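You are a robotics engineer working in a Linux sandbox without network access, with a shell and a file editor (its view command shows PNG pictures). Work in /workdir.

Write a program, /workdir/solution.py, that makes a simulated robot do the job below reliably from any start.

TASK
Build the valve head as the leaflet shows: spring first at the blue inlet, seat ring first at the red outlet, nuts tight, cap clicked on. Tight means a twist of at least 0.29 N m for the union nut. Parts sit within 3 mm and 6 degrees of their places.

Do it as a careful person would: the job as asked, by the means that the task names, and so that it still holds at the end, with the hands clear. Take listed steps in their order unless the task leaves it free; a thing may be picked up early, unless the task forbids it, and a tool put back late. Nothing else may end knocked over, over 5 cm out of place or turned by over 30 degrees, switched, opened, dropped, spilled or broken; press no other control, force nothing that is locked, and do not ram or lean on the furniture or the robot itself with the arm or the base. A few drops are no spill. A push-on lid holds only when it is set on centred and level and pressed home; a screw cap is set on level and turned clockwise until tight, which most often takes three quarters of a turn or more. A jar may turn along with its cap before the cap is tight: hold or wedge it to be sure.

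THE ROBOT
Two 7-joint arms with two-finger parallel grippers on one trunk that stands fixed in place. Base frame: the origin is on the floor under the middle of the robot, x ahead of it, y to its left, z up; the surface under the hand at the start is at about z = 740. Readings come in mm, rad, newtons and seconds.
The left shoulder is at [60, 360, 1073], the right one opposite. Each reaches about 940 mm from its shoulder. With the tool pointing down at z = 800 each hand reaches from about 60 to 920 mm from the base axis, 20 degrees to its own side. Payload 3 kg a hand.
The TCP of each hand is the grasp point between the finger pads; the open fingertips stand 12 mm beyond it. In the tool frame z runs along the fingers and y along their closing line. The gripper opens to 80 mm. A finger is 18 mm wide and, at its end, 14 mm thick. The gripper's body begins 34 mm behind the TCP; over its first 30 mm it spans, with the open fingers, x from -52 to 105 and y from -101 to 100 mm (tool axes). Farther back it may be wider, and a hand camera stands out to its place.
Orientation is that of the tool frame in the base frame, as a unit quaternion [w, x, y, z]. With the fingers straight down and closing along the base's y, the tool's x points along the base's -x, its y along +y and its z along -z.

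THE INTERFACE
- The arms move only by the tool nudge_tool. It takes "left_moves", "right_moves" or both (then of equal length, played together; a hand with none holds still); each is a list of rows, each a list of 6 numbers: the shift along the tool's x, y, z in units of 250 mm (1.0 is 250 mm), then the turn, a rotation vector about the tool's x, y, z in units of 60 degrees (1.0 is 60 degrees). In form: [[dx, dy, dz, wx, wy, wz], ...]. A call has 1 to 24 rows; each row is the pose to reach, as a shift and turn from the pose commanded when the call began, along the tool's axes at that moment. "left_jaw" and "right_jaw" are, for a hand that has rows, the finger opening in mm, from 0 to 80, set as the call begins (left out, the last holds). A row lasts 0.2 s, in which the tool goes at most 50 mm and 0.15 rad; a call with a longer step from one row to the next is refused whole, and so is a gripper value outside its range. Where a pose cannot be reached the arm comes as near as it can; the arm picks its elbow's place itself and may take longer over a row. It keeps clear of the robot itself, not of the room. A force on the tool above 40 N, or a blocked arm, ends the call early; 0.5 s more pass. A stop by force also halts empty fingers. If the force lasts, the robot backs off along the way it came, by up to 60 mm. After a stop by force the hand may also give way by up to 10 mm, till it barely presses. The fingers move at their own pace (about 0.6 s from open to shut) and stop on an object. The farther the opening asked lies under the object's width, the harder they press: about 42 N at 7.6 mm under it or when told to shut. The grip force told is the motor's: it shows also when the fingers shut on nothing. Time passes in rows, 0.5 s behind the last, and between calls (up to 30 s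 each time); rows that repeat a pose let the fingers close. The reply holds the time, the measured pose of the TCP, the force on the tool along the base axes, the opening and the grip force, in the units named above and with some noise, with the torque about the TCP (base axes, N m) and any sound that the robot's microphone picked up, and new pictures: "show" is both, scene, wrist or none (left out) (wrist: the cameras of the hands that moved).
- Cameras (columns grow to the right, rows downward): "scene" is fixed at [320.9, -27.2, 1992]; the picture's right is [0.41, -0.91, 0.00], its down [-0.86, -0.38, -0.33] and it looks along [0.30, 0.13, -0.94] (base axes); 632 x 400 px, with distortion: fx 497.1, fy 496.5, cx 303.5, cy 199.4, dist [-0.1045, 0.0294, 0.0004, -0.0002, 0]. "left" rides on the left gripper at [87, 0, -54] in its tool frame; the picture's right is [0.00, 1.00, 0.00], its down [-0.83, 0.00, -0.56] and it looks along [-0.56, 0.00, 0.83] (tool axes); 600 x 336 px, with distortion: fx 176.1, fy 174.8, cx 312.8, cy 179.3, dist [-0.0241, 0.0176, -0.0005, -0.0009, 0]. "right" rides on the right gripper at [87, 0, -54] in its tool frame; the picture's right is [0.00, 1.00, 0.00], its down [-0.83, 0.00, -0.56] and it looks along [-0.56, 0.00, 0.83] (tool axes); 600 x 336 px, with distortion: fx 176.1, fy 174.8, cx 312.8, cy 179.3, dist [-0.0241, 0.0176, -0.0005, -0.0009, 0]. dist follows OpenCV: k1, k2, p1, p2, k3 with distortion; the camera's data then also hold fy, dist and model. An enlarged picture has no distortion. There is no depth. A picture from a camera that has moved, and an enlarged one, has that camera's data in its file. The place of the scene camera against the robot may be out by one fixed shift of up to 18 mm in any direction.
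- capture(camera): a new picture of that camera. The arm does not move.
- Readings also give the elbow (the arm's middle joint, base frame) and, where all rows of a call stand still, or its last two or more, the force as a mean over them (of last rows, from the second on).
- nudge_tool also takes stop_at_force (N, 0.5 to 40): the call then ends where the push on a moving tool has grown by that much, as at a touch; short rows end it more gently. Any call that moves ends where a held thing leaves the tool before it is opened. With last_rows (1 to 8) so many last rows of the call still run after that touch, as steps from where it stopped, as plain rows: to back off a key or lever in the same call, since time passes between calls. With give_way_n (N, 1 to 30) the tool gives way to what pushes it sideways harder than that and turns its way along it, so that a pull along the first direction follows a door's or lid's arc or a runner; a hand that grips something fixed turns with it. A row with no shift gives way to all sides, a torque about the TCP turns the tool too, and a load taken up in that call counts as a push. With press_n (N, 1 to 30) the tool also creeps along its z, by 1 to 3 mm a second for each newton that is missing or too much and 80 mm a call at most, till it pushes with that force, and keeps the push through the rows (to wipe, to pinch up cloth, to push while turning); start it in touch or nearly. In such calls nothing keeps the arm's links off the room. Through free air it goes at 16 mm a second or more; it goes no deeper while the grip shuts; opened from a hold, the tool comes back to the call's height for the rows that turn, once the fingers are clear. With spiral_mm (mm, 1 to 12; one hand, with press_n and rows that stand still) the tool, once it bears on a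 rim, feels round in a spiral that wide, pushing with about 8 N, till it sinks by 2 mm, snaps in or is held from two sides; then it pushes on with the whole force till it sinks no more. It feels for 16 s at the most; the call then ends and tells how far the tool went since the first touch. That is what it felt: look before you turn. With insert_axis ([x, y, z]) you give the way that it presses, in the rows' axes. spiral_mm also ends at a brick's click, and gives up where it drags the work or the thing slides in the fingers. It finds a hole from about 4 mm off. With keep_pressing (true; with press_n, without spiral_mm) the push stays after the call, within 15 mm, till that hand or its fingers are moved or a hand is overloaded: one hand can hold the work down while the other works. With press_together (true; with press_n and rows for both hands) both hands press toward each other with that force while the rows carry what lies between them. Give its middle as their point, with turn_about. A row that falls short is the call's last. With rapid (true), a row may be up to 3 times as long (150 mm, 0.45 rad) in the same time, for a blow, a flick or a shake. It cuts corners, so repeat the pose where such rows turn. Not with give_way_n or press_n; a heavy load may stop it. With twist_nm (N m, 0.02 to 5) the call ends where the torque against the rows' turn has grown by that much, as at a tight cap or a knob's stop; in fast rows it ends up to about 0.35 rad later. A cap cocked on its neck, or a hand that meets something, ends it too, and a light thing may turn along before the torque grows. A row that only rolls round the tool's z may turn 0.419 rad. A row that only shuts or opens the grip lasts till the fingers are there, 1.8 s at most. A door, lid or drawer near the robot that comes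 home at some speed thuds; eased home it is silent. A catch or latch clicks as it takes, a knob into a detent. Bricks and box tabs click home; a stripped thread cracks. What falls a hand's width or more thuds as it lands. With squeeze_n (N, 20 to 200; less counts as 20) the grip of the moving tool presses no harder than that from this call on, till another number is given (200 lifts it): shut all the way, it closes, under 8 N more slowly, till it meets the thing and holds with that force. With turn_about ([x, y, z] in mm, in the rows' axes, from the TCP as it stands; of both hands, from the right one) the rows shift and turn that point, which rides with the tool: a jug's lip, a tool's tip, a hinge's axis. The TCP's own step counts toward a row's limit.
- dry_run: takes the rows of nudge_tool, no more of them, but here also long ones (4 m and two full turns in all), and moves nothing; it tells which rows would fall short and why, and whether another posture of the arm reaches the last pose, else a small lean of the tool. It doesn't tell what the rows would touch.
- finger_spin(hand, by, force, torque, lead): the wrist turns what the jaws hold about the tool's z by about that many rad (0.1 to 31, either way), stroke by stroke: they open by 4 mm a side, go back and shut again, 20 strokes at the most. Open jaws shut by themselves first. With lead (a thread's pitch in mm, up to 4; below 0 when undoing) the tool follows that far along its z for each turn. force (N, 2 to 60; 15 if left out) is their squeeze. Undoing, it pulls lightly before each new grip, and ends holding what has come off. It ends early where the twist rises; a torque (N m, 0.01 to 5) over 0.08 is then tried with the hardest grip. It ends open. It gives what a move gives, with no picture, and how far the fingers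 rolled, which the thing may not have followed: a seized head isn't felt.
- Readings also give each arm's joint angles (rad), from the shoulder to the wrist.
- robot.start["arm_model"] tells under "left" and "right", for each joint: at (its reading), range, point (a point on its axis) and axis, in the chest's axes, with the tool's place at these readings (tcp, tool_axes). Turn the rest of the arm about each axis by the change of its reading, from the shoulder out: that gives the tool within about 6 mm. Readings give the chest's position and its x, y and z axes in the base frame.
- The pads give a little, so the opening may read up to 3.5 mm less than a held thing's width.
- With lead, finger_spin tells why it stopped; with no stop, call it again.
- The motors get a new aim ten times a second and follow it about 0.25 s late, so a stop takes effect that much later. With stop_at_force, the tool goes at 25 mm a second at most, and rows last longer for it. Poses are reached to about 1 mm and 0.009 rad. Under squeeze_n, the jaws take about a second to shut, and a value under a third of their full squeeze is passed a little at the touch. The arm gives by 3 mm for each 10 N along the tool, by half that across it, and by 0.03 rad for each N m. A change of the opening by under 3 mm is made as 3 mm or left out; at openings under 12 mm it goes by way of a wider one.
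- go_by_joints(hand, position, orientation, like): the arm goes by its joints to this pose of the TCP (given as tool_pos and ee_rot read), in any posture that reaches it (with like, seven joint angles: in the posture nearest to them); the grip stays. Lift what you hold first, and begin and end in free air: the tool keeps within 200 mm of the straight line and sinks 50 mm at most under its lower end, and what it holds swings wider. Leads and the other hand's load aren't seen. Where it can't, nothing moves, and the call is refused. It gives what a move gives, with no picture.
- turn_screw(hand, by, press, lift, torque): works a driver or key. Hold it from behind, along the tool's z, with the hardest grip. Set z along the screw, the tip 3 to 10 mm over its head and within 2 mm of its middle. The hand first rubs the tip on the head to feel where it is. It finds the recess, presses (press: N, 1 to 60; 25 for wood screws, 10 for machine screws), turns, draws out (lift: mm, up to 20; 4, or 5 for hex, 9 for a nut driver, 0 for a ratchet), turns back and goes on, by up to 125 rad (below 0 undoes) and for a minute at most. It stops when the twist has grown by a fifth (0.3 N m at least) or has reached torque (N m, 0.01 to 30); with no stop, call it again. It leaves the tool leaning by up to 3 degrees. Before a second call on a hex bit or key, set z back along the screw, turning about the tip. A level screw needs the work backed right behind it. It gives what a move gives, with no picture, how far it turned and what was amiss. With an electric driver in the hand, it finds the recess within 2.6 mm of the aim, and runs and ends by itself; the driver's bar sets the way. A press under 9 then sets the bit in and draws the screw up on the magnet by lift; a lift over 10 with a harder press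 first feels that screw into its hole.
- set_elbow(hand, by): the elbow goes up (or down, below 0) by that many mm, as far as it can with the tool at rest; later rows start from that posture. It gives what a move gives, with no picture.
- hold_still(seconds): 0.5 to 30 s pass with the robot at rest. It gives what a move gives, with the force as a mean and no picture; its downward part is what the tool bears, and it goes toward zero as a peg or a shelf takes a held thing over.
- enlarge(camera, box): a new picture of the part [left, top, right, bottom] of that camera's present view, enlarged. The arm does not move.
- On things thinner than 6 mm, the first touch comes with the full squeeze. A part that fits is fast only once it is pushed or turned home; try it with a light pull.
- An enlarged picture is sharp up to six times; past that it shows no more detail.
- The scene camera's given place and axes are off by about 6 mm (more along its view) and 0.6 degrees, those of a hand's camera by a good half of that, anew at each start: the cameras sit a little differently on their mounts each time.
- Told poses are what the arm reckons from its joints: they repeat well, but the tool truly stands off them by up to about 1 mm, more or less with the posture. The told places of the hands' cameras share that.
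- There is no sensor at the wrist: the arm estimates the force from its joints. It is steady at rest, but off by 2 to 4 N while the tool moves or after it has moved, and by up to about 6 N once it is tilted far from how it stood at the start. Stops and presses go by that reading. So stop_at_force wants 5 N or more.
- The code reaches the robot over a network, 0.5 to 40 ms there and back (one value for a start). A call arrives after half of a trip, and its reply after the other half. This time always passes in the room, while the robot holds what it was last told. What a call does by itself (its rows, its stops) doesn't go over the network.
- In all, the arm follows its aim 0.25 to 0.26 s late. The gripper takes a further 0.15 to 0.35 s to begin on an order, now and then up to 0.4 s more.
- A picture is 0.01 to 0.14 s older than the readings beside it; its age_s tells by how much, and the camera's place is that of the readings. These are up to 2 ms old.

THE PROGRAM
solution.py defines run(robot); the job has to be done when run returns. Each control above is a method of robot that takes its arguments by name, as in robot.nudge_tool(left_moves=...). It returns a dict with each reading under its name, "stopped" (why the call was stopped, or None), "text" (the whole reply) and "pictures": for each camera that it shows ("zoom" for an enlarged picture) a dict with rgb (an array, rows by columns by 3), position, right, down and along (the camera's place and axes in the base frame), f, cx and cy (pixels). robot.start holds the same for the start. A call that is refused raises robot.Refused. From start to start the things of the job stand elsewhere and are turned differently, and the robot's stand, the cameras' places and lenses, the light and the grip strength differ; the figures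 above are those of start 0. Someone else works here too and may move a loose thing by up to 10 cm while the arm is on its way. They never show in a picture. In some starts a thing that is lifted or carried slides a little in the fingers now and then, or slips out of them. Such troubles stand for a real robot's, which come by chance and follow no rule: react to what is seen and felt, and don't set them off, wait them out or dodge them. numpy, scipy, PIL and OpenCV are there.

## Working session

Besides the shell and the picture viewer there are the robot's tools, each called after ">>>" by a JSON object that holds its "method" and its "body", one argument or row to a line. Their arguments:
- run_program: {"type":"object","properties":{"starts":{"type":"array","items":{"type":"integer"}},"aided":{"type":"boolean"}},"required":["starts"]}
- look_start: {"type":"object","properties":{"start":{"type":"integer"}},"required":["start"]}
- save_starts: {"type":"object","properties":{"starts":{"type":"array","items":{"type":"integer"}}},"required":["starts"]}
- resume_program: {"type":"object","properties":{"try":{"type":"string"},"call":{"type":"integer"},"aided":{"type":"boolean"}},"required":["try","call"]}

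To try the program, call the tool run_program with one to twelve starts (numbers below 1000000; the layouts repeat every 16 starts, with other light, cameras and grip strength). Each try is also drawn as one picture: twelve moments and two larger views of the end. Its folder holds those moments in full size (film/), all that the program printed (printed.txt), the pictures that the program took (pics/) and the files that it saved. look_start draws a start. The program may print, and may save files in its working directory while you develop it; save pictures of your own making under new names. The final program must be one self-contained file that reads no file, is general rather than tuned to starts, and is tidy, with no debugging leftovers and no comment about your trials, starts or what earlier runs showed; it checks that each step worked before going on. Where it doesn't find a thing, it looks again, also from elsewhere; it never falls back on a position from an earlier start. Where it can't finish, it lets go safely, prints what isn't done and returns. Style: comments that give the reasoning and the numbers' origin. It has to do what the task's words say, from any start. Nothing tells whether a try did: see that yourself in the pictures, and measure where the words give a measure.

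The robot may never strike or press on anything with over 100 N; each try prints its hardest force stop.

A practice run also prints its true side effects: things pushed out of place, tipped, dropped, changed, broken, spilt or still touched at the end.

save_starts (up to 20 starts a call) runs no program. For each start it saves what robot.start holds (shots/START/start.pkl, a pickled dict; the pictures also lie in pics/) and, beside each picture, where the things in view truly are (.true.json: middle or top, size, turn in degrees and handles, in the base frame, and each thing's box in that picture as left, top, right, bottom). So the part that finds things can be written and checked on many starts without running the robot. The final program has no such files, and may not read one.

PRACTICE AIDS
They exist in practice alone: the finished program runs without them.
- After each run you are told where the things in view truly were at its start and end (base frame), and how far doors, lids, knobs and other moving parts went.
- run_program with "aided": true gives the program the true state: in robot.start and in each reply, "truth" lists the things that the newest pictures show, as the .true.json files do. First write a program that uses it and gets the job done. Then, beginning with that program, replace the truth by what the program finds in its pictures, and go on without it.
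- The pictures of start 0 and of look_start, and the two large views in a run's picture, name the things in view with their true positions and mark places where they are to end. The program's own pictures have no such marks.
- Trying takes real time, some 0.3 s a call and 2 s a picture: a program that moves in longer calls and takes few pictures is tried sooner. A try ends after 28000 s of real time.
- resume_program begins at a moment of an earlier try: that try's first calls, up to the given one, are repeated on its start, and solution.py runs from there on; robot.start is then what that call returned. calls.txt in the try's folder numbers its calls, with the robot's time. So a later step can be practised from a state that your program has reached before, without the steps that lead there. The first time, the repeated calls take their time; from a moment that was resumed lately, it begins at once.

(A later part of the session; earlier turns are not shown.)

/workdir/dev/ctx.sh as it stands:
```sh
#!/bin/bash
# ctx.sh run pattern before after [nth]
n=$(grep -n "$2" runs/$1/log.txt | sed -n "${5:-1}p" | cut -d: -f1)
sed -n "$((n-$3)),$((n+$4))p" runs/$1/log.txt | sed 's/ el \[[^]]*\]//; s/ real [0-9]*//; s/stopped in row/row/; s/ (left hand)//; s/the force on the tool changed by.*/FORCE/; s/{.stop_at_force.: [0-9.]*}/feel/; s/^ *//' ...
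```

```bash
cd /workdir; sed -n 431,846p src/d_job.py
```

```text
            self.travel(grip.at + 40 * UP, grip.axes, jaw=grip.gap)
            view, others = hand.look(thing.at, thing.extent[0] + 22), bench.neighbours(thing)
            match = refine(search(thing, [view], 4, others), [view], (), others)
            thing.at, thing.axes = match.at, match.axes
            if shape is GASKET and bench.rack and RACK.relief(bench.rack.own(thing.at), 25) > 0:
                bench.rack = refine(bench.rack, [view], (), [thing])
            grip = self.grip_at(hand, thing, grip.axes)[0]
        self.bad_grips.append(grip)
        hand.move(level(grip.at) + UP * hand.aim[0][2], grip.axes)
        if hand.feel(grip.at + 10 * UP, step=5):
            hand.settle(grip.at + 10 * UP, grip.axes, 0.6 if shape is GASKET else 1.0)
            if hand.feel(grip.at, step=2, force=6) and shape is GASKET:
                hand.settle(grip.at, grip.axes, 0.5)
        if hand.at[2] - grip.at[2] > (1.9 if shape is GASKET else 3):
            self.forget(shape, thing.at)
            raise Mishap(f"the fingers met something above the {shape.name}")
        self.close_on(thing, grip)
        self.bad_grips.pop()

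    def squash(self, grip):
        """Close on a gasket, which takes 3 N. If it takes more, a finger has met the rack: then try
        a little higher. With a cup or a rail's end in its hole, the gasket can't give at all, and
        gives suddenly once it is lifted off that; so it is drawn aside as it comes off, and let go."""
        hand = self.hand
        for _ in range(3):
            at = hand.at
            hand.play([hand.aim] * 2, trust=0, jaw=HOLDS[GASKET].width, squeeze_n=20)
            if hand.read("grip_force") < 6 and norm(hand.at - at) < 1.5:
                return
            if abs(hand.gap - 34.8) < 1:
                steps = ((0, 5), (0, 8), (12, 12), (30, 14), (40, 14))
                hand.play([(hand.aim[0] - back * EX + up * UP, grip.axes) for back, up in steps])
                hand.open(grip.gap)
                self.forget(GASKET, hand.at)
                raise Mishap("the gasket had to be unhooked from the rack")
            hand.open(grip.gap)
            hand.settle(at + 0.9 * UP, grip.axes, 0.4)
        raise Mishap("the rack is in the way of the fingers")

    def close_on(self, thing, grip):
        """Shut the fingers, and note how the part sits in them while its height is still known."""
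        hand, shape, others = self.hand, thing.shape, self.bench.neighbours(thing)
        if shape is GASKET:
            self.squash(grip)
        else:
            hand.shut(20)
        if abs(hand.gap - HOLDS[shape].width) > 2.2 or hand.read("grip_force") < 1:
            hand.open(grip.gap)
            raise Mishap(f"the fingers did not close on the {shape.name} as they should")
        self.bench.loose.remove(thing)
        # The fingers centre it and square it up along their closing line.
        y = hand.axes[:, 1]
        at, axis = thing.at + y * ((hand.at - thing.at) @ y), unit(thing.axis - y * (thing.axis @ y))
        view = hand.look(at, thing.extent[0] + 12)
        if shape is GASKET:
            held, freedoms = Thing(OVAL, at, np.c_[np.cross(y, axis), y, axis]), turns(5 * y)
        else:
            held, freedoms = Thing(shape, at, turn_onto(thing.axis, axis) @ thing.axes), ()
        hand.held = refine(search(held, [view], 3, others), [view], freedoms, others)
        hand.load_gap = hand.gap
        self.ready = (hand is self.main and angle(hand.axes[:, 2], -UP) < 2 and hand.held.tilt < 6
                      and (shape is GASKET or self.bench.stands(thing)))

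    def check_grip(self):
        """Notice a part that has slipped out. Close to its port, it may well have fallen in."""
        hand = self.hand
        if hand.load and (hand.gap < hand.load_gap - 2.5 or hand.read("grip_force") < 0.8):
            step, hand.load = self.steps[0], None
            self.forget(step.shape, hand.at)
            self.delivered = norm(level(hand.at - self.due(step).at)) < 50
            raise Mishap(f"the {step.shape.name} slipped out of the fingers")

    def check_load(self):
        """See how the part sits in the fingers now. One picture can't tell a slide along the
        fingers from one across them, so a part that has slid is no longer ready for the port."""
        hand, held = self.hand, self.hand.held
        view = hand.look(held.at, held.extent[0] + 14)
        y = hand.axes[:, 1]
        plane = unit(np.cross(y, held.at - view.eye)), 0.3 * y
        freedoms = turns(5 * y) * (held.shape is not BALL)
        match = refine(search(held, [view], 7, plane=plane, spun=False), [view], freedoms, plane=plane)
        lean = angle(match.axis, -hand.axes[:, 2]) - 5 * (held.shape in (SPRING, OVAL))     # these show it less well
        if abs((match.at - held.at) @ plane[0]) > (3 if held.shape is BALL else 1.1) or lean > 3.5:
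            hand.held, self.ready = match, False
        else:
            hand.held = Thing(held.shape, held.at + y * ((match.at - held.at) @ y) / 2, held.axes)

    def rise(self, axes):
        """How high the TCP is when the load rests on the mat, or the fingertips are just off it."""
        load = self.hand.load
        lowest = Thing(load.shape, axes @ load.at, axes @ load.axes)
        return max(lowest.extent[1] - lowest.at[2], 1.2 - (fingers(60) @ axes[2]).min())

    def free_places(self, pitch, leans):
        """Bare places on the mat that the main hand reaches, the best first. With each come the pose
        that sets the load down there and the axes to look from; there is also room for the `leans`."""
        hand, bench, room = self.hand, self.bench, self.bench.room()
        ports = np.mean([stack[0].at for stack in bench.stacks.values()], axis=0)
        # Nearer is better, but not at the cost of room for the fingers and, by the ports, the hand.
        costs = (bench.distance(hand.at) + 6 * np.maximum(55 - room, 0) + 6 * np.maximum(140 - bench.distance(ports), 0)
                 + 1e4 * ((bench.distance(self.main.shoulder) > 740) | (room < 30)))
        heights, outline = bench.heights(14, 0), np.vstack([HULL, fingers(60)])
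        # The hand is to turn little, and to point away from the shoulder if it leans.
        outward = unit(level(hand.at - hand.shoulder))
        yaws = sorted(range(-180, 180, 10),
                      key=lambda yaw: -toward(yaw + 90) @ hand.axes[:, 1] - 2 * posture(yaw, pitch)[:, 2] @ outward)
        for _ in range(150):
            spot = np.r_[bench.places.reshape(-1, 2)[costs.argmin()], bench.top]
            costs[bench.distance(spot) < 20] = np.inf
            for yaw in yaws:
                axes, upright = posture(yaw, pitch), posture(yaw, max(pitch, 0))
                poses = [(spot - level(axes @ hand.load.at) + self.rise(axes) * UP, axes),
                         (viewpoint(spot, upright, 130, 28), upright),
                         *((spot + 17 * UP, posture(yaw, lean)) for lean in leans)]
                if all(hand.reaches(*pose) and bench.overlap(heights, hand.placed(*pose, outline)) < 1
                       for pose in poses):
                    yield spot, poses[0], upright
                    costs[bench.distance(spot) < 60] = np.inf
                    break

    def vacant(self, spot, axes):
        """Whether a fresh picture shows bare mat round the spot."""
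        radius = self.hand.held.extent[0] + 12
        view = self.view(spot, axes, 130, 28, radius + 10)
        points = np.vstack([spot + circle(r, 0, 30)[0] for r in np.arange(3, radius, 4)])
        points = points[view.unhidden(points, [self.hand.held])]
        return len(points) == 0 or view.sample(view.paint("mat"), points[None]).mean() > 0.8

    def set_down(self):
        """Stand the load upright on free mat, where the main hand can take it from straight above.

        One that had fallen over is turned up as far as the hand can lean, and tips the last 35
        degrees by itself. If that isn't enough, it is laid where the hand can lean both ways."""
        hand, bench, shape = self.hand, self.bench, self.steps[0].shape
        self.travel(hand.aim[0] + 15 * UP, hand.aim[1])
        self.check_load()
        tilts = {pitch: angle(posture(0, pitch) @ hand.load.axis, UP) for pitch in range(-62, 36)
                 if self.rise(posture(0, pitch)) + (HULL @ posture(0, pitch)[2]).min() > 1.5}
        least = min(tilts.values())
        wanted = 95 if 35 < least < 90 else 0
        # Leaning by more than 52 degrees is hard on the arm's reach, and is left for when much is gained.
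        pitch = min(tilts, key=lambda pitch: (tilts[pitch] - wanted) ** 2 / 60 + max(-52 - pitch, 0))
        places = itertools.islice(self.free_places(pitch, LEANS if least > 35 else ()), 4)
        at, axes = next((pose for spot, pose, upright in places if self.vacant(spot, upright)), (None, None))
        if at is None:
            self.take_stock(self.survey())
            raise Mishap("there is no free place on the mat")
        self.travel(at + 25 * UP, axes)
        hand.feel(at + 6 * UP, step=5)
        hand.feel(at - 0.3 * UP, step=3, force=6)
        self.check_grip()
        if hand.at[2] > at[2] + 12:
            raise Mishap(f"the {shape.name} met something above the mat")
        held = hand.held
        self.release()
        bench.note(Thing(shape, held.at, held.axes) if least > 35 else bench.standing(shape, held.foot))

    def release(self):
        hand = self.hand
        gap = 46 if hand.load.shape is OVAL else hand.gap + 9
        hand.load = None
        hand.open(gap)
        hand.move(hand.aim[0] + 14 * UP, step=5)

    # ------------------------------------------------------------ fitting

    def window(self, colour):
        """The yaws, clockwise, at which the gripper's bar stays 30 degrees clear of the other port:
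        if they are within reach, those with the camera on the side away from it."""
        port, other = (self.bench.stacks[c][0].at for c in sorted(self.bench.stacks, key=lambda c: c != colour))
        return max(([yaw for yaw in heading(other - port) + flip + np.arange(60, -61, -10)
                     if self.main.reaches(port + 50 * UP, posture(yaw))] for flip in (0, 180)),
                   key=lambda yaws: min(len(yaws), 11))

    def align(self, colour):
        """Put the port's place right from a picture, and return the point where the next part enters."""
        stack = self.bench.stacks[colour]
        mark = self.landmark(stack)
        view = self.hand.look(mark.top, 45)
        others = self.bench.neighbours(mark) + [self.hand.held] * bool(self.hand.load)
        match = refine(search(mark, [view], 14, others), [view], (), others)
        if match.score < 0.45:
            self.bench.find_body(self.survey())
            raise Mishap(f"the {colour} port is no longer where it was")
        self.bench.shift(stack, match.at - mark.at)
        if not (self.hand.load and self.hand.load.shape is CAP):
            return stack[0].top
        nozzle = next(thing for thing in stack if thing.shape is NOZZLE)
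        return refine(nozzle, [view], turns(EX, EY), [mark, self.hand.held]).top

    def insert(self, shape, colour):
        """Sink the load into the port; it is let go only if it went in."""
        hand, stack, yaws = self.hand, self.bench.stacks[colour], self.window(colour)
        axes = posture(yaws[0] if shape is NUT else yaws[len(yaws) // 2])
        highest = max(thing.top[2] for thing in stack)

        def tcp(foot):
            return foot - axes @ hand.load.foot

        def check():
            self.check_grip()
            self.check_load()
            if not self.ready:
                raise Mishap(f"the {shape.name} has slid in the fingers")

        self.travel(tcp(level(stack[0].at) + UP * max(stack[0].top[2] + 42, highest + 22)), axes)
        check()
        mouth = self.align(colour)
        above = tcp(level(mouth) + UP * (highest + 3))
        goal = tcp(mouth - UP * HOLDS[shape].sink)
        goal[2] = max(goal[2], stack[0].top[2] + TIP + 0.3)
        hand.move(level(above) + UP * hand.aim[0][2], axes)
        if hand.feel(above, step=5):
            hand.settle(above, axes)
            check()
            self.delivered = True
            if shape is NUT and hand.feel(tcp(mouth + 3 * UP), step=3):
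                hand.settle(tcp(mouth + 3 * UP), axes)
            # A chamfer may stop the first push while it draws the part to the middle.
            for _ in range(2):
                if hand.at[2] - goal[2] > 0.8:
                    hand.feel(level(hand.aim[0]) + UP * goal[2], step=2, force=6, trust=0)
        self.check_grip()
        if hand.at[2] - goal[2] > HOLDS[shape].slack:
            raise Mishap(f"the {shape.name} did not go into the {colour} port")
        if shape is GASKET:
            hand.settle(goal, axes)
        self.release()

    def screw(self, colour):
        """Run the nut down in strokes, then tighten it in small steps with the twist read at rest.

        The thread (2 mm pitch) runs freely for three turns, and the twist then grows by about
        0.045 N m a degree. The reading is off by up to 0.2 N m, so when it shows the nut tight,
        6 degrees more make sure of that. Bearing down keeps the body from turning along.
        """
        hand, yaws, turned, slowly = self.hand, self.window(colour), 0.0, False
        # Any lower, and the gripper's bar would stand on the nozzle.
        at = self.bench.stacks[colour][0].top + UP * 19.6
        self.travel(at + 40 * UP, posture(yaws[0]), jaw=64)
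        hand.feel(at)
        while turned < 5.5 * 360:
            yaw = yaws[0]
            hand.move(at, posture(yaw), jaw=64)
            hand.settle(at, posture(yaw), 0.6)
            hand.shut(60)
            if abs(hand.gap - HOLDS[NUT].width) > 2.5:
                raise Mishap(f"the fingers did not close on the {colour} nut")
            middle, tight = hand.aim[0], False
            while yaw > yaws[-1] + 1 and not tight:
                slowly |= turned + yaw - yaws[-1] > 2.75 * 360
                step = 10 if slowly else yaw - yaws[-1]
                yaw, turned = yaw - step, turned + step
                if slowly:
                    hand.move(middle - 4 * UP, posture(yaw), turn_step=3, trust=0)
                    if hand.read("torque")[2] > 0.35:
                        hand.move(middle - 4 * UP, posture(yaw - 6), turn_step=2, trust=0)
                        yaw, tight = yaw - 6, hand.read("torque")[2] > 0.35
                elif not hand.move(middle - UP * step / 180, posture(yaw), trust=0, twist_nm=0.5):
                    slowly = True
                    break
            hand.move(hand.at, hand.axes, trust=0)      # ease off before the fingers open
            hand.open(64)
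            if tight:
                hand.move(at + 40 * UP, step=10)
                return
        raise Mishap(f"the {colour} nut does not get tight")

    def click(self, cap):
        """Press the cap home with the shut fingertips; it takes about 11 N, and the arm gives 0.4 mm a newton."""
        hand, axes = self.hand, self.hand.aim[1]
        self.travel(cap.top + UP * (TIP + 12), axes)
        hand.open(0)
        hand.feel(cap.top + UP * (TIP - 3), step=2, force=6)
        at = hand.at
        for depth in (7, 10, 13):
            hand.move(at - UP * depth, step=1.5, trust=0)
            if "snap" in self.rig.heard:
                break
        hand.move(at + UP * 15, step=4, trust=0)
        if "snap" not in self.rig.heard:
            raise Mishap("the cap did not click")

    def due(self, step):
        """The part where the leaflet wants it."""
        return Thing(step.shape, level(self.bench.stacks[step.colour][0].at) + UP * (self.bench.top + step.height))

    def inspect(self, step, raised=(0,), turned=0):
        """The part as a picture shows it at its place, or by one of the `raised` heights over that.
        The port's place is put right from the same picture. Parts in the port are seen from above."""
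        stack, yaws = self.bench.stacks[step.colour], self.window(step.colour)
        inside = self.due(step).top[2] < stack[0].top[2]
        poses = [(posture(yaws[len(yaws) // 2] + turned + more), 125, 4 if inside else 30)
                 for more in (0, 45, -45, 90, -90, 135, -135, 180)]
        target = stack[0].top if inside else self.due(step).at
        pose = next((p for p in poses if self.attains(viewpoint(target, *p), p[0])), poses[0])
        view = self.view(target, *pose, 38)
        if inside:
            port = refine(search(stack[0], [view], 4), [view])
            self.bench.shift(stack, (port.at - stack[0].at) * (port.score > 0.45))
        freedoms = [] if inside else shifts(2 * UP) + turns(3 * EX, 3 * EY)
        matches = [search(Thing(step.shape, self.due(step).at + UP * height), [view], 5, stack) for height in raised]
        return max((refine(match, [view], freedoms, stack) for match in matches),
                   key=lambda match: match.score - 0.004 * match.at[2])

    def prod(self, step):
        """Push down a spring or ring that hangs in the bore, with one finger in and one outside.
        The finger widens toward its root, and fits down to 22 mm under the rim."""
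        port, yaws = self.bench.stacks[step.colour][0], self.window(step.colour)
        axes = posture(yaws[len(yaws) // 2])
        over = port.top + 19.5 * axes[:, 1] + UP * (TIP + 5)
        self.travel(over + 10 * UP, axes, jaw=22)
        self.hand.settle(over, axes)
        self.hand.feel(level(over) + UP * (TIP + max(self.due(step).top[2], port.top[2] - 22)), step=3)
        self.hand.move(over, step=5)

    def centre(self, gasket, colour):
        """Push a gasket that rides on the rim into its recess, by closing to its width just over the rim."""
        hand, port = self.hand, self.bench.stacks[colour][0]
        at = port.top + UP * (TIP + 0.8)
        options = [posture(yaw) for yaw in range(-180, 180, 10) if hand.reaches(at, posture(yaw))]
        axes = max(options, key=lambda axes: abs(axes[:, 1] @ (gasket.at - port.at)))
        self.travel(at + 10 * UP, axes, jaw=56)
        hand.feel(at, step=2)
        hand.settle(at, axes)
        hand.open(34)
        hand.open(46)
        hand.move(at + 14 * UP, step=5)

    def confirm(self, step):
        """See that the part lies in the port as it should, and help it there if it doesn't."""
        shape, colour, _ = step
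        port = self.bench.stacks[colour][0]
        raised = {SPRING: (0, 10, 20, 30, 40), RING: (0, 10, 20, 30, 40), NUT: (0, 6)}.get(shape, (0,))
        raised = [height for height in raised if self.due(step).foot[2] + height < port.top[2] + 2 or not height]
        # A gasket that stays within 2.5 mm of the middle is over its recess, and the flange presses it in.
        for turned, allowed in ((0, 1.2), (60, 1.6), (-60, 2.5), (0, 2.5)):
            seen = self.inspect(step, raised, turned)
            off = seen.at - self.due(step).at
            if seen.score < 0.4:
                continue
            if shape in (SPRING, RING) and off[2] > 15:
                self.prod(step)
            elif shape is GASKET and norm(off) > allowed:
                self.centre(seen, colour)
            elif shape.colour not in ("metal", "yellow") or (seen.tilt < 3 and norm(level(seen.foot - port.at)) < 2.2):
                return
        self.delivered = False
        if seen.score > 0.4 and shape in (TAIL, NOZZLE, NUT, CAP):
            self.bench.note(seen)
            raise Mishap(f"the {shape.name} sits askew on the {colour} port")
        if seen.score > 0.4:
            raise Failure(f"the {shape.name} is stuck in the {colour} port")
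        self.forget(shape, port.top)
        raise Mishap(f"the {shape.name} is not in the {colour} port")

    def fit(self, step):
        """One step of the leaflet, with fresh attempts for as long as they may help."""
        shape, colour, _ = step
        self.bad_grips, self.mistaken, self.rig.heard, self.clearance, self.delivered = [], [], "", 10, False
        for _ in range(24):
            try:
                if not (self.hand.load or self.delivered):
                    self.pick(shape)
                if self.hand.load:
                    self.delivered = False
                    if not self.ready:
                        self.set_down()
                        continue
                    self.insert(shape, colour)
                self.confirm(step)
                if shape is NUT:
                    self.screw(colour)
                    if self.inspect(step, (0, 6)).at[2] > self.due(step).at[2] + 3:
                        raise Failure(f"the {colour} nut has jammed on its way down")
                if shape is CAP:
                    self.click(self.due(step))
                    self.confirm(step)
                self.bench.stacks[colour].append(self.due(step))
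                return
            except Mishap as mishap:
                print(f"Trying again: {mishap}.")
        raise Failure(f"the {shape.name} could not be fitted to the {colour} port")

    def attempt(self, action, times):
        """Do that, trying again after a mishap; False if it never went well."""
        for _ in range(times):
            try:
                action()
                return True
            except Mishap as mishap:
                print(f"Trying again: {mishap}.")
        return False

    def withdraw(self):
        """Put down what is still held, and take the hand away."""
        if self.hand.load:
            self.set_down()
        self.park(self.hand)

    def run(self):
        try:
            if not self.attempt(self.begin, 3):
                raise Failure("the work could not be begun")
            while self.steps:
                self.fit(self.steps[0])
                self.steps.pop(0)
            print("The valve head is built.")
        except Failure as failure:
            print(f"Giving up: {failure}. Not done:",
                  ", ".join(f"{shape.name} at the {colour} port" for shape, colour, _ in self.steps))
        self.attempt(self.withdraw, 3)


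def run(robot):
    Job(robot).run()
```

```bash
cd /workdir; cat src/z_debug.py; cat mk.sh
```

```text
# ================= DEV ONLY =================
import pickle, time, traceback, builtins
_log=open('log.txt','w'); _T0=time.time(); _tiles=[]; _rec=[]; _job=None; _ctx=['']
def dbg(*a):
    _log.write(' '.join(str(x) for x in a)+'\n'); _log.flush()
def print(*a):
    dbg('PRINT',*a); builtins.print(*a)
def _r(x,n=1): return np.round(np.asarray(x,float),n).tolist()
_NM={'spring':'valve spring','ball':'valve ball','seat ring':'seat ring','gasket':'red gasket','hose tail':'barbed hose tail','nozzle':'filling nozzle','union nut':'union nut','cap':'nozzle cap','port':'valve head body'}
_truth=[]; _seen={}; _elb=[0]
_call=Rig.call
def _mycall(self,name,**k):
    t=time.time(); r=_call(self,name,**k)
    if r.get('truth') and name=='enlarge':
        _truth[:]=r['truth']
        for t in _truth:
            if t['name'] in _NM.values() and t['name']!='valve ball' and 8<t['tilt']<172:
                k=(t['name'],tuple(t['centre']))
                if k not in _seen: dbg('  TILTED',k,t['tilt'])
                _seen[k]=1
    if name=='go_by_joints':
        s=k['hand']; ex=[l[:110] for l in r['text'].split('\n') if not l.startswith(('left','right','chest','clock','stops so far','truth','hardest'))]
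        dbg(f"    mv tuck t={r['clock']:.1f} p={r[s+'_tool_pos']} q {_r(np.degrees(r[s+'_joint angles'][:3]),0)} like {_r(np.degrees(k['like'][:3]),0)} el {_r(r[s+'_elbow'],0)} {ex or ''}")
    if 'left_elbow' in r: _elb[0]=max(_elb[0],r['left_elbow'][1])
    if name=='nudge_tool':
        s='left' if 'left_moves' in k else 'right'
        ex=[l[:150] for l in r['text'].split('\n') if not l.startswith(('left_','right_','left joints','right joints','chest','clock','stops so far','truth','hardest'))]
        o={a:b for a,b in k.items() if 'moves' not in a}
        dbg(f"    mv {s[0]} t={r['clock']:.1f} n={len(k[s+'_moves'])} {o or ''} p={r[s+'_tool_pos']} gap {r[s+'_finger_gap']}/{r[s+'_grip_force']} F {r[s+'_ft_force']} Tz {r[s+'_torque'][2]} el {_r(r[s+'_elbow'],0)} {ex or ''}")
    _mycall.n+=1
    return r
_mycall.n=0
Rig.call=_mycall
_near=Hand.near
def _mynear(self,at,axes):
    d,a=norm(self.at-at),norm(turn_of(self.axes@axes.T))
    if d>4 or a>2: dbg(f'  OFF {d:.1f} mm {a:.1f} deg joints',_r(np.degrees(self.read("joint angles")),0))
    return _near(self,at,axes)
Hand.near=_mynear
_strays=Bench.strays
def _mystrays(self,views):
    r=_strays(self,views); dbg('  strays',[_r(a[:2],0) for a in r]); return r
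Bench.strays=_mystrays
_sweep=Hand.sweep
def _mysweep(self,way):
    r=_sweep(self,way); a=angle(self.axes[:,2],-UP)
    if a>23: dbg('  LEAN',round(a),'roll',round(self.split(self.at,self.axes)[0]),self.reaches(self.at,self.axes),'joints',_r(np.degrees(self.read("joint angles")),0))
    return r
Hand.sweep=_mysweep
_move=Hand.move
def _mymove(self,at,axes=None,step=45.0,turn_step=8.0,**o):
    r=_move(self,at,axes,step,turn_step,**o)
    if _ctx[-1]=='screw' and turn_step<4 and _truth:
        tz=self.read('torque')[2]; rd=self.rig.reading; self.look(self.at,120); self.rig.reading=rd
        n=[t for t in _truth if t['name']=='union nut' and norm(level(self.at-t['centre']))<10]; b=[t for t in _truth if t['name']=='valve head body']
        dbg('  TW cmd %.1f tool %.1f'%(heading(-axes[:,0]),heading(-self.axes[:,0])),'nut',n and n[0]['yaw'],'body',b and b[0]['yaw'],'Tz',tz)
    return r
Hand.move=_mymove
def _draw(v,t,others,size=300):
    half=t.shape.radius+10+t.shape.height/6
    c=v.pixel(t.at); k=size/(2*half*v.scale(t.at))
    M=np.array([[k,0,size/2-k*c[0]],[0,k,size/2-k*c[1]]]); im=cv2.warpAffine(v.rgb,M,(size,size),flags=cv2.INTER_CUBIC)
    for _,pts,_ in Matcher(t,[v],others).seen:
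        for u in v.pixel(pts+t.at): cv2.circle(im,tuple(np.round((M@np.r_[u,1])*16).astype(int)),14,(255,0,255),-1,cv2.LINE_AA,4)
    return im
_refine=refine
def refine(thing,views,freedoms=(),others=(),plane=(EX,EY)):
    m=_refine(thing,views,freedoms,others,plane)
    if m.shape is RACK:
        dbg(f"  rack {_r(m.at)} yaw {heading(m.axes[:,0]):.1f} score {m.score:.2f}"); return m
    tr=[t for t in _truth if t['name']==_NM[m.shape.name]]
    if _ctx[-1]=='hunt':
        dbg(f"  try {_r(m.at)} tilt {m.tilt:.1f} score {m.score:.2f} col {[round(colour_share(m,v,others),2) for v in views]}"); return m
    tr=min(tr,key=lambda t:norm(m.at-t['centre'])) if tr else None
    cs=colour_share(m,views[-1],others)
    dbg(f"  fit#{len(_tiles)} [{_ctx[-1]}] {m.shape.name} at {_r(m.at)} tilt {m.tilt:.1f} score {m.score:.2f} col {cs:.2f}", f"| err {_r(m.at-tr['centre'])} tilt {tr['tilt']}" if tr and m.shape is not PORT else '')
    im=_draw(views[-1],m,others); cv2.putText(im,f"{len(_tiles)} {_ctx[-1]} {m.score:.2f}",(3,14),0,0.5,(255,255,0),1); _tiles.append(im)
    v=views[-1]
    _rec.append(dict(ctx=_ctx[-1],shape=m.shape.name,start=(thing.at,thing.axes),end=(m.at,m.axes,m.score),others=[(o.shape.name,o.at.copy(),o.axes) for o in others],truth=tr,
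        view=dict(rgb=cv2.imencode('.png',v.rgb)[1],f=v.f,middle=v.middle,eye=v.eye,axes=v.axes,told=v.told,mat=v.mat,fingers=(v.fingers.shape.gap,v.fingers.at,v.fingers.axes))))
    return m
def _nm(x): return x if isinstance(x,str) else f'{x.shape.name} {x.colour}' if isinstance(x,Step) else getattr(x,'name',None)
def _wrap(name,post=None):
    f=getattr(Job,name)
    def g(self,*a,**k):
        _ctx.append(name)
        if name not in('check_load','align','calibrate'): dbg(f"> {name} {[_nm(x) for x in a if _nm(x)]} call {_mycall.n} real {time.time()-_T0:.0f}")
        try: r=f(self,*a,**k)
        finally: _ctx.pop()
        if post: post(self,r,*a)
        return r
    setattr(Job,name,g)
def _stock(self,*a): dbg('  loose',[(t.shape.name,_r(t.at,0),round(t.score,2)) for t in self.bench.loose]); dbg('  ports',{c:_r(s[0].at) for c,s in self.bench.stacks.items()},'top',self.bench.top)
for _n,_p in dict(begin=_stock,survey=None,calibrate=lambda s,r,m,*a:dbg('  mount',_r(s.hand.mount,2),'mark',_r(m.top,2)),touch=lambda s,r,*a:dbg('  top',s.bench.top),locate=None,
    plan=lambda s,g,t:dbg('  grip',g.hand.side,_r(g.at),'yaw',round(heading(-g.axes[:,0])),'pitch',round(np.degrees(np.arcsin(-g.axes[2,0]))),'lack %.1f'%s.grip_at(g.hand,t,g.axes)[1]),examine=None,pick=None,
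    close_on=lambda s,r,*a:dbg('  load',_r(s.hand.load.at,2),'gap',s.hand.gap),check_load=lambda s,r:dbg('  load',_r(s.hand.load.at,2),s.ready),hunt=lambda s,r,*a:dbg('  hunt',_r(a[1],0),a[2],'->',r and (_r(r.at),round(r.tilt),round(r.score,2)),'truth',[(t['centre'],t['tilt']) for t in _truth if t['name']==_NM[a[0].name]]),set_down=None,shove=None,doubt=None,align=None,insert=None,screw=None,click=None,inspect=None,confirm=None,prod=None,centre=None,fit=None).items(): _wrap(_n,_p)
_identify=Bench.identify; _hunts=[]
def _ident(self,shape,near,reach,views):
    t=time.process_time(); r=_identify(self,shape,near,reach,views); dbg('  identify cpu %.1f'%(time.process_time()-t))
    _hunts.append(dict(shape=shape.name,near=near,reach=reach,truth=list(_truth),top=self.top,rack=self.rack and (self.rack.at,self.rack.axes),
        loose=[(o.shape.name,o.at.copy(),o.axes) for o in self.loose],stacks={c:[(o.shape.name,o.at.copy(),o.axes) for o in s] for c,s in self.stacks.items()},
        views=[dict(rgb=cv2.imencode('.png',v.rgb)[1],f=v.f,middle=v.middle,eye=v.eye,axes=v.axes,told=v.told,mat=v.mat,fingers=(v.fingers.shape.gap,v.fingers.at,v.fingers.axes)) for v in views]))
    return r
Bench.identify=_ident
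def _save():
    pickle.dump(_hunts,open('hunts.pkl','wb'))
    n=len(_tiles); cols=6
    for k in range(0,n,36):
        T=_tiles[k:k+36]; T=T+[np.zeros_like(T[0])]*(-len(T)%cols)
        cv2.imwrite(f'sheet{k//36}.jpg',np.vstack([np.hstack(T[i:i+cols]) for i in range(0,len(T),cols)])[...,::-1])
    pickle.dump(_rec,open('rec.pkl','wb'))
    if _job:
        b=_job.bench; h=b.heights(0)-b.top
        cv2.imwrite('map.png',np.clip(h*2,0,255).astype(np.uint8)[::-1,::-1])
def run(robot):
    global _job
    _job=Job(robot)
    try: _job.run()
    except Exception: print(traceback.format_exc()[-1500:])
    finally:
        try:
            if _truth and not _job.steps:
                h=_job.hand; c=np.mean([s[0].top for s in _job.bench.stacks.values()],axis=0); _job.view(c,posture(0),250,10,100)
                builtins.print('FINAL',[(t['name'][-6:],int(t['centre'][2]),t['tilt']) for t in _truth if norm(level(c-t['centre']))<60]); _job.park(h)
        except Exception as e: print(e)
        _save(); dbg('elbow max',_elb[0],'calls',_mycall.n,'real',time.time()-_T0,'cpu',time.process_time(),'rss',__import__('resource').getrusage(0).ru_maxrss//1024)
#!/bin/bash
# dev build: with the debug wrapper (and an experiment file, if given); "final": without
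cd /workdir; if [ "$1" = final ]; then cat src/[a-y]_*.py > solution.py; else cat src/[a-z]_*.py $1 > solution.py; fi; python -m py_compile solution.py && wc -l solution.py
```

```bash
cd /workdir; for d in runs/041_*; do echo == $d; grep "  TW\|> screw" $d/log.txt | awk '/> screw/{if(n)for(i=(n>4?n-3:1);i<=n;i++)print a[i]; n=0; print; next}{a[++n]=$0}END{for(i=(n>4?n-3:1);i<=n;i++)print a[i]}'; done
```

```text
== runs/041_start19
> screw ['red'] call 365 real 268
  TW cmd -156.6 tool -156.3 nut -145.0 body 83.0 Tz 0.19
  TW cmd -46.6 tool -46.4 nut -153.0 body 83.0 Tz 0.14
  TW cmd -56.6 tool -55.9 nut -157.0 body 83.0 Tz 0.47
  TW cmd -62.6 tool -61.3 nut -160.0 body 83.0 Tz 0.73
> screw ['blue'] call 500 real 408
  TW cmd -146.4 tool -146.4 nut 15.0 body 83.0 Tz 0.08
  TW cmd -156.4 tool -156.2 nut 5.0 body 83.0 Tz 0.09
  TW cmd -46.4 tool -45.9 nut -5.0 body 83.0 Tz 0.38
  TW cmd -52.4 tool -51.8 nut -7.0 body 83.0 Tz 0.47
== runs/041_start23
> screw ['red'] call 379 real 285
  TW cmd -31.0 tool -30.1 nut 78.0 body -15.0 Tz 0.22
  TW cmd -41.0 tool -40.6 nut 77.0 body -15.0 Tz 0.18
  TW cmd -51.0 tool -49.7 nut 77.0 body -15.0 Tz 0.56
  TW cmd -57.0 tool -56.2 nut 77.0 body -15.0 Tz 0.36
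> screw ['blue'] call 525 real 477
  TW cmd 18.6 tool 19.7 nut -7.0 body -16.0 Tz 0.33
  TW cmd 8.6 tool 9.2 nut -7.0 body -16.0 Tz 0.06
  TW cmd -1.4 tool -0.5 nut -8.0 body -16.0 Tz 0.37
  TW cmd -7.4 tool -6.5 nut -8.0 body -16.0 Tz 0.39
== runs/041_start30
> screw ['red'] call 614 real 424
  TW cmd -125.1 tool -125.1 nut 118.0 body -75.0 Tz -0.06
  TW cmd -135.1 tool -135.0 nut 109.0 body -75.0 Tz 0.22
  TW cmd -25.1 tool -24.2 nut 100.0 body -75.0 Tz 0.36
  TW cmd -31.1 tool -29.8 nut 96.0 body -75.0 Tz 0.61
> screw ['blue'] call 760 real 586
  TW cmd -135.2 tool -135.3 nut 109.0 body -75.0 Tz 0.09
  TW cmd -25.2 tool -24.5 nut 100.0 body -75.0 Tz 0.31
  TW cmd -35.2 tool -33.8 nut 95.0 body -75.0 Tz 0.63
  TW cmd -41.2 tool -40.3 nut 95.0 body -75.0 Tz 0.57
== runs/041_start33
> screw ['red'] call 532 real 395
  TW cmd -21.5 tool -20.6 nut -137.0 body -61.0 Tz 0.46
  TW cmd -27.5 tool -27.0 nut -137.0 body -61.0 Tz 0.33
  TW cmd -37.5 tool -36.6 nut -137.0 body -61.0 Tz 0.47
  TW cmd -43.5 tool -42.7 nut -138.0 body -61.0 Tz 0.46
> screw ['blue'] call 672 real 564
  TW cmd -11.9 tool -11.4 nut -76.0 body -62.0 Tz 0.18
  TW cmd -21.9 tool -21.4 nut -78.0 body -62.0 Tz 0.3
  TW cmd -31.9 tool -30.5 nut -85.0 body -62.0 Tz 0.68
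  TW cmd -37.9 tool -36.7 nut -85.0 body -62.0 Tz 0.54
== runs/041_start37
> screw ['red'] call 482 real 377
  TW cmd 172.6 tool 172.8 nut -68.0 body 3.0 Tz 0.16
  TW cmd 162.6 tool 162.5 nut -78.0 body 3.0 Tz 0.16
  TW cmd 152.6 tool 153.2 nut -84.0 body 3.0 Tz 0.4
  TW cmd 146.6 tool 147.5 nut -89.0 body 3.0 Tz 0.46
> screw ['blue'] call 621 real 549
  TW cmd -37.3 tool -37.1 nut -97.0 body 2.0 Tz -0.01
  TW cmd -47.3 tool -47.1 nut -105.0 body 2.0 Tz 0.25
  TW cmd -57.3 tool -56.1 nut -112.0 body 2.0 Tz 0.51
  TW cmd -63.3 tool -61.8 nut -115.0 body 2.0 Tz 0.78
== runs/041_start43
> screw ['red'] call 538 real 396
  TW cmd -119.5 tool -119.6 nut 36.0 body 110.0 Tz 0.22
  TW cmd -129.5 tool -129.3 nut 26.0 body 110.0 Tz 0.27
  TW cmd -19.5 tool -18.6 nut 16.0 body 110.0 Tz 0.41
  TW cmd -25.5 tool -24.1 nut 11.0 body 110.0 Tz 0.79
> screw ['blue'] call 669 real 566
  TW cmd -119.8 tool -119.6 nut -128.0 body 110.0 Tz 0.16
  TW cmd -129.8 tool -129.4 nut -137.0 body 110.0 Tz 0.13
  TW cmd -19.8 tool -19.3 nut -145.0 body 110.0 Tz 0.42
  TW cmd -25.8 tool -24.7 nut -149.0 body 110.0 Tz 0.73
== runs/041_start45
> screw ['red'] call 476 real 341
  TW cmd -142.6 tool -142.6 nut -73.0 body -92.0 Tz 0.1
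  TW cmd -152.6 tool -152.7 nut -83.0 body -92.0 Tz 0.22
  TW cmd -42.6 tool -42.2 nut -92.0 body -92.0 Tz 0.45
  TW cmd -48.6 tool -48.3 nut -92.0 body -92.0 Tz 0.4
> screw ['blue'] call 691 real 533
  TW cmd -142.8 tool -142.6 nut -56.0 body -93.0 Tz 0.17
  TW cmd -152.8 tool -152.9 nut -67.0 body -93.0 Tz 0.14
  TW cmd -42.8 tool -42.6 nut -76.0 body -93.0 Tz 0.43
  TW cmd -48.8 tool -48.2 nut -80.0 body -93.0 Tz 0.58
```

```bash
cd /workdir; dev/ctx.sh 041_start30 "cap did not go" 40 25 | cut -c1-200
```

```text
mv l t=1219.2 n=7  p=[807.2, 364.6, 804.7] gap 18.6/19.9 F [-1.5, 1.9, -0.3] Tz -0.17 
mv l t=1220.8 n=5  p=[796.7, 377.3, 790.4] gap 18.6/19.3 F [0.8, 0.6, 0.5] Tz 0.06 
mv l t=1222.7 n=7 feel p=[796.5, 377.7, 763.0] gap 18.6/18.9 F [-1.5, -0.6, 2.9] Tz 0.15 
mv l t=1224.0 n=4 feel p=[796.7, 377.5, 757.6] gap 18.6/19.6 F [0.2, 1.6, -0.4] Tz 0.0 
mv l t=1225.1 n=2 {'left_jaw': 27.6} p=[796.8, 377.5, 757.5] gap 27.5/0.0 F [0.1, 1.6, -0.4] Tz 0.0 
mv l t=1226.4 n=4  p=[796.5, 378.0, 771.0] gap 27.5/0.1 F [-0.4, 1.3, -0.1] Tz -0.03 
> pick ['cap'] call 885
> locate ['cap'] call 885
> plan [] call 885
grip left [797.9, 375.9, 758.1] yaw -50 pitch 0 lack 0.0
mv l t=1228.0 n=2  p=[797.0, 377.5, 790.2] gap 27.5/0.0 F [0.4, 1.5, 0.9] Tz -0.08 
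mv l t=1229.7 n=6  p=[797.5, 376.1, 813.1] gap 27.5/0.0 F [-0.2, -0.2, 1.5] Tz -0.03 
mv l t=1231.0 n=2 {'left_jaw': 40.2} p=[797.5, 376.1, 813.2] gap 40.6/0.1 F [0.1, -0.3, 1.4] Tz -0.02 
> examine [] call 888
fit#180 [examine] cap at [797.8, 375.9, 750.1] tilt 0.0 score 0.92 col 1.00 | err [-0.2, -0.1, 0.1] tilt 0
> plan [] call 889
grip left [797.8, 375.9, 758.1] yaw -50 pitch 0 lack 0.0
mv l t=1232.5 n=2  p=[798.6, 375.9, 813.3] gap 40.6/0.0 F [-1.0, 0.7, 1.2] Tz 0.06 
mv l t=1235.2 n=11 feel p=[798.0, 376.1, 768.2] gap 40.6/0.1 F [1.7, -0.4, 1.6] Tz -0.03 
mv l t=1237.1 n=7 feel p=[798.3, 376.1, 758.3] gap 40.6/0.1 F [0.7, 0.9, 3.4] Tz 0.12 
> close_on [] call 892
mv l t=1239.0 n=2 {'squeeze_n': 20, 'left_jaw': 0.0} p=[798.3, 376.1, 758.3] gap 18.2/19.3 F [0.8, 1.0, 3.4] Tz 0.13 
fit#181 [close_on] cap at [798.2, 376.4, 750.1] tilt 0.1 score 0.80 col 1.00 | err [0.2, 0.4, 0.1] tilt 0
load [0.3, 0.1, 8.2] gap 18.2
> insert ['cap', 'red'] call 894
mv l t=1240.3 n=3  p=[797.6, 375.5, 785.7] gap 18.2/19.3 F [1.1, 0.1, -2.3] Tz -0.17 
mv l t=1242.6 n=9  p=[738.8, 248.7, 825.2] gap 18.2/19.0 F [2.5, 0.2, 0.3] Tz -0.14 
mv tuck t=1243.6 p=[738.9, 248.2, 825.0] q [19.0, 43.0, -11.0] like [19.0, 44.0, -12.0] 
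mv l t=1245.9 n=9  p=[679.8, 121.1, 886.5] gap 18.2/19.2 F [1.9, 1.6, 0.5] Tz 0.14 
mv l t=1247.4 n=5  p=[664.8, 88.1, 898.4] gap 18.2/19.3 F [2.8, 0.6, -0.7] Tz 0.04 
fit#182 [check_load] cap at [664.5, 88.2, 890.3] tilt 0.4 score 0.79 col 1.00 | err [-0.5, 0.2, 0.3] tilt 0
load [0.3, -0.09, 8.2] True
fit#183 [align] union nut at [664.5, 88.1, 807.1] tilt 0.0 score 0.75 col 1.00 | err [-0.5, 0.1, 0.1] tilt 0
fit#184 [align] nozzle at [664.4, 87.5, 831.1] tilt 0.3 score 0.83 col 0.00 | err [-0.6, -0.5, 0.1] tilt 0
mv l t=1248.5 n=2  p=[664.3, 87.2, 898.2] gap 18.2/18.9 F [1.4, 0.8, -0.3] Tz 0.01 
mv l t=1250.0 n=5 feel p=[664.4, 87.3, 879.2] gap 18.2/18.7 F [0.7, 1.4, 1.4] Tz -0.1 
fit#185 [check_load] cap at [664.5, 87.4, 871.3] tilt 0.2 score 0.79 col 1.00 | err [-0.5, 0.4, 0.3] tilt 0
load [0.3, -0.02, 8.2] True
mv l t=1251.7 n=9 feel p=[664.9, 87.2, 874.5] gap 18.2/18.4 F [0.6, 0.5, -0.8] Tz -0.18 ["row 6: FORCE
mv l t=1252.9 n=7 feel p=[664.9, 87.3, 874.5] gap 18.2/19.3 F [0.8, 1.5, -0.8] Tz -0.19 ["row 3: FORCE
PRINT Trying again: the cap did not go into the red port.
> insert ['cap', 'red'] call 906
mv l t=1253.9 n=2  p=[664.6, 87.2, 897.8] gap 18.2/18.9 F [1.1, -0.5, -0.5] Tz -0.02 
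mv l t=1255.5 n=5  p=[664.6, 87.2, 897.7] gap 18.2/18.7 F [1.2, -0.2, -0.6] Tz -0.01 
fit#186 [check_load] cap at [664.4, 87.4, 889.5] tilt 1.1 score 0.80 col 1.00 | err [-0.6, -0.6, -0.5] tilt 1
load [0.3, -0.08, 8.2] True
fit#187 [align] union nut at [664.5, 88.4, 807.1] tilt 0.0 score 0.73 col 1.00 | err [-0.5, 0.4, 0.1] tilt 0
fit#188 [align] nozzle at [664.4, 87.9, 831.1] tilt 0.4 score 0.82 col 0.00 | err [-0.6, -0.1, 0.1] tilt 0
mv l t=1256.8 n=2  p=[664.6, 87.0, 897.9] gap 18.2/19.6 F [0.6, 0.2, -0.4] Tz -0.17 
mv l t=1258.3 n=5 feel p=[664.9, 87.9, 879.2] gap 18.2/19.1 F [-1.0, 0.7, 2.1] Tz 0.23 
fit#189 [check_load] cap at [664.8, 88.1, 871.1] tilt 1.5 score 0.78 col 1.00 | err [-0.2, 0.1, 0.1] tilt 2
load [0.3, -0.03, 8.2] True
mv l t=1260.7 n=9 feel p=[664.8, 88.1, 864.0] gap 18.2/19.1 F [0.9, 1.1, 1.1] Tz -0.04 
mv l t=1261.8 n=2 {'left_jaw': 27.2} p=[664.7, 88.1, 864.0] gap 27.5/0.0 F [0.6, 1.0, 1.1] Tz -0.03 
mv l t=1263.1 n=4  p=[664.7, 88.0, 878.3] gap 27.5/0.0 F [-1.3, 0.4, -1.3] Tz -0.23 
> confirm ['cap red'] call 916
> inspect ['cap red'] call 916
mv l t=1264.7 n=5  p=[670.7, 64.8, 907.5] gap 27.5/0.1 F [0.7, 1.2, -0.8] Tz -0.03 
fit#190 [inspect] cap at [664.4, 88.0, 853.8] tilt 0.5 score 0.77 col 1.00 | err [-0.6, 0.0, -0.2] tilt 0
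> click [] call 918
mv l t=1266.4 n=5  p=[664.5, 88.1, 887.4] gap 27.5/0.1 F [2.2, 1.1, -0.2] Tz -0.22 
mv l t=1268.3 n=2 {'left_jaw': 0.0} p=[664.5, 88.1, 887.3] gap 0.0/14.4 F [2.3, 1.4, -0.1] Tz -0.22 
mv l t=1270.6 n=9 feel p=[664.7, 88.5, 875.9] gap 0.0/14.8 F [0.6, 1.0, 1.1] Tz -0.09 ['heard: snap', "row 9: FORCE
mv l t=1272.3 n=6  p=[664.8, 88.4, 875.9] gap 0.0/14.7 F [-4.8, 3.6, 14.6] Tz -0.08 
mv l t=1274.2 n=7  p=[664.7, 88.5, 891.2] gap 0.0/14.3 F [-0.4, -1.0, -1.3] Tz -0.33 
> confirm ['cap red'] call 923
```

```bash
cd /workdir; grep "  TW\|> screw" runs/041_start23/log.txt; ls runs/041_start23; cat dev/c.sh; cat dev/ctx.sh
```

```text
> screw ['red'] call 379 real 285
  TW cmd 35.0 tool 35.2 nut -157.0 body -15.0 Tz -0.01
  TW cmd 25.0 tool 25.5 nut -166.0 body -15.0 Tz 0.13
  TW cmd 15.0 tool 15.5 nut -176.0 body -15.0 Tz -0.18
  TW cmd 5.0 tool 5.5 nut 173.0 body -15.0 Tz -0.05
  TW cmd -5.0 tool -4.5 nut 164.0 body -15.0 Tz -0.09
  TW cmd -15.0 tool -14.8 nut 153.0 body -15.0 Tz -0.15
  TW cmd -25.0 tool -24.5 nut 143.0 body -15.0 Tz -0.15
  TW cmd -35.0 tool -34.7 nut 133.0 body -15.0 Tz -0.05
  TW cmd -45.0 tool -44.7 nut 123.0 body -15.0 Tz -0.06
  TW cmd -55.0 tool -54.6 nut 114.0 body -15.0 Tz -0.05
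  TW cmd -65.0 tool -64.6 nut 104.0 body -15.0 Tz -0.03
  TW cmd -75.0 tool -74.5 nut 94.0 body -15.0 Tz -0.07
  TW cmd 35.0 tool 35.2 nut 87.0 body -15.0 Tz -0.06
  TW cmd 25.0 tool 25.9 nut 82.0 body -15.0 Tz 0.09
  TW cmd 15.0 tool 16.2 nut 78.0 body -15.0 Tz 0.43
  TW cmd 9.0 tool 9.6 nut 78.0 body -15.0 Tz 0.23
  TW cmd -1.0 tool -0.3 nut 78.0 body -15.0 Tz 0.15
  TW cmd -11.0 tool -10.0 nut 78.0 body -15.0 Tz 0.21
  TW cmd -21.0 tool -20.8 nut 78.0 body -15.0 Tz -0.04
  TW cmd -31.0 tool -30.1 nut 78.0 body -15.0 Tz 0.22
  TW cmd -41.0 tool -40.6 nut 77.0 body -15.0 Tz 0.18
  TW cmd -51.0 tool -49.7 nut 77.0 body -15.0 Tz 0.56
  TW cmd -57.0 tool -56.2 nut 77.0 body -15.0 Tz 0.36
> screw ['blue'] call 525 real 477
  TW cmd 34.6 tool 34.7 nut 121.0 body -15.0 Tz -0.01
  TW cmd 24.6 tool 24.5 nut 111.0 body -15.0 Tz -0.05
  TW cmd 14.6 tool 14.6 nut 101.0 body -15.0 Tz -0.18
  TW cmd 4.6 tool 4.4 nut 91.0 body -15.0 Tz -0.12
  TW cmd -5.4 tool -5.4 nut 81.0 body -15.0 Tz -0.11
  TW cmd -15.4 tool -15.4 nut 71.0 body -15.0 Tz -0.12
  TW cmd -25.4 tool -25.5 nut 61.0 body -15.0 Tz -0.08
  TW cmd -35.4 tool -35.3 nut 51.0 body -15.0 Tz -0.07
  TW cmd -45.4 tool -45.2 nut 41.0 body -15.0 Tz -0.09
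  TW cmd -55.4 tool -55.5 nut 31.0 body -15.0 Tz -0.18
  TW cmd -65.4 tool -65.3 nut 21.0 body -15.0 Tz 0.01
  TW cmd -75.4 tool -75.6 nut 10.0 body -15.0 Tz -0.09
  TW cmd 34.6 tool 35.0 nut 2.0 body -15.0 Tz 0.14
  TW cmd 24.6 tool 25.7 nut -4.0 body -15.0 Tz 0.43
  TW cmd 18.6 tool 19.2 nut -4.0 body -15.0 Tz 0.35
  TW cmd 8.6 tool 8.7 nut -4.0 body -15.0 Tz -0.1
  TW cmd -1.4 tool -0.5 nut -4.0 body -15.0 Tz 0.29
  TW cmd -11.4 tool -11.4 nut -5.0 body -15.0 Tz -0.05
  TW cmd -21.4 tool -20.4 nut -5.0 body -15.0 Tz 0.54
  TW cmd -27.4 tool -26.7 nut -5.0 body -15.0 Tz 0.15
  TW cmd -37.4 tool -37.5 nut -5.0 body -15.0 Tz -0.23
  TW cmd -47.4 tool -46.5 nut -5.0 body -15.0 Tz 0.42
  TW cmd -53.4 tool -53.1 nut -5.0 body -15.0 Tz 0.19
  TW cmd -63.4 tool -62.5 nut -5.0 body -15.0 Tz 0.39
  TW cmd -69.4 tool -68.7 nut -6.0 body -16.0 Tz 0.3
  TW cmd -79.4 tool -79.1 nut -6.0 body -16.0 Tz 0.08
  TW cmd 34.6 tool 35.0 nut -6.0 body -16.0 Tz 0.15
  TW cmd 24.6 tool 25.8 nut -6.0 body -16.0 Tz 0.48
  TW cmd 18.6 tool 19.6 nut -6.0 body -16.0 Tz 0.31
  TW cmd 8.6 tool 8.7 nut -6.0 body -16.0 Tz 0.05
  TW cmd -1.4 tool -0.5 nut -6.0 body -16.0 Tz 0.42
  TW cmd -7.4 tool -6.8 nut -6.0 body -16.0 Tz 0.14
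  TW cmd -17.4 tool -17.1 nut -6.0 body -16.0 Tz 0.25
  TW cmd -27.4 tool -26.7 nut -7.0 body -16.0 Tz 0.2
  TW cmd -37.4 tool -37.3 nut -7.0 body -16.0 Tz -0.03
  TW cmd -47.4 tool -46.5 nut -7.0 body -16.0 Tz 0.43
  TW cmd -53.4 tool -52.5 nut -7.0 body -16.0 Tz 0.21
  TW cmd -63.4 tool -63.0 nut -7.0 body -16.0 Tz 0.16
  TW cmd -73.4 tool -72.9 nut -7.0 body -16.0 Tz 0.31
  TW cmd -83.4 tool -83.4 nut -7.0 body -16.0 Tz -0.13
  TW cmd 34.6 tool 35.2 nut -7.0 body -16.0 Tz 0.15
  TW cmd 24.6 tool 25.5 nut -7.0 body -16.0 Tz 0.36
  TW cmd 18.6 tool 19.7 nut -7.0 body -16.0 Tz 0.33
  TW cmd 8.6 tool 9.2 nut -7.0 body -16.0 Tz 0.06
  TW cmd -1.4 tool -0.5 nut -8.0 body -16.0 Tz 0.37
  TW cmd -7.4 tool -6.5 nut -8.0 body -16.0 Tz 0.39
calls.txt
film
film.png
hunts.pkl
log.txt
map.png
pics
printed.txt
rec.pkl
sheet0.jpg
sheet1.jpg
sheet2.jpg
sheet3.jpg
solution.py
c () 
{ 
    sed -n "$2,$3p" runs/$1/log.txt | sed 's/ el \[[^]]*\]//; s/ real [0-9]*//; s/stopped in row/row/; s/ (left hand)//; s/the force on the tool changed by.*/FORCE/; s/{.stop_at_force.: [0-9.]*}/feel/; s/^ *//' | cut -c1-165
}
#!/bin/bash
# ctx.sh run pattern before after [nth]
n=$(grep -n "$2" runs/$1/log.txt | sed -n "${5:-1}p" | cut -d: -f1)
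sed -n "$((n-$3)),$((n+$4))p" runs/$1/log.txt | sed 's/ el \[[^]]*\]//; s/ real [0-9]*//; s/stopped in row/row/; s/ (left hand)//; s/the force on the tool changed by.*/FORCE/; s/{.stop_at_force.: [0-9.]*}/feel/; s/^ *//' | cut -c1-175
```

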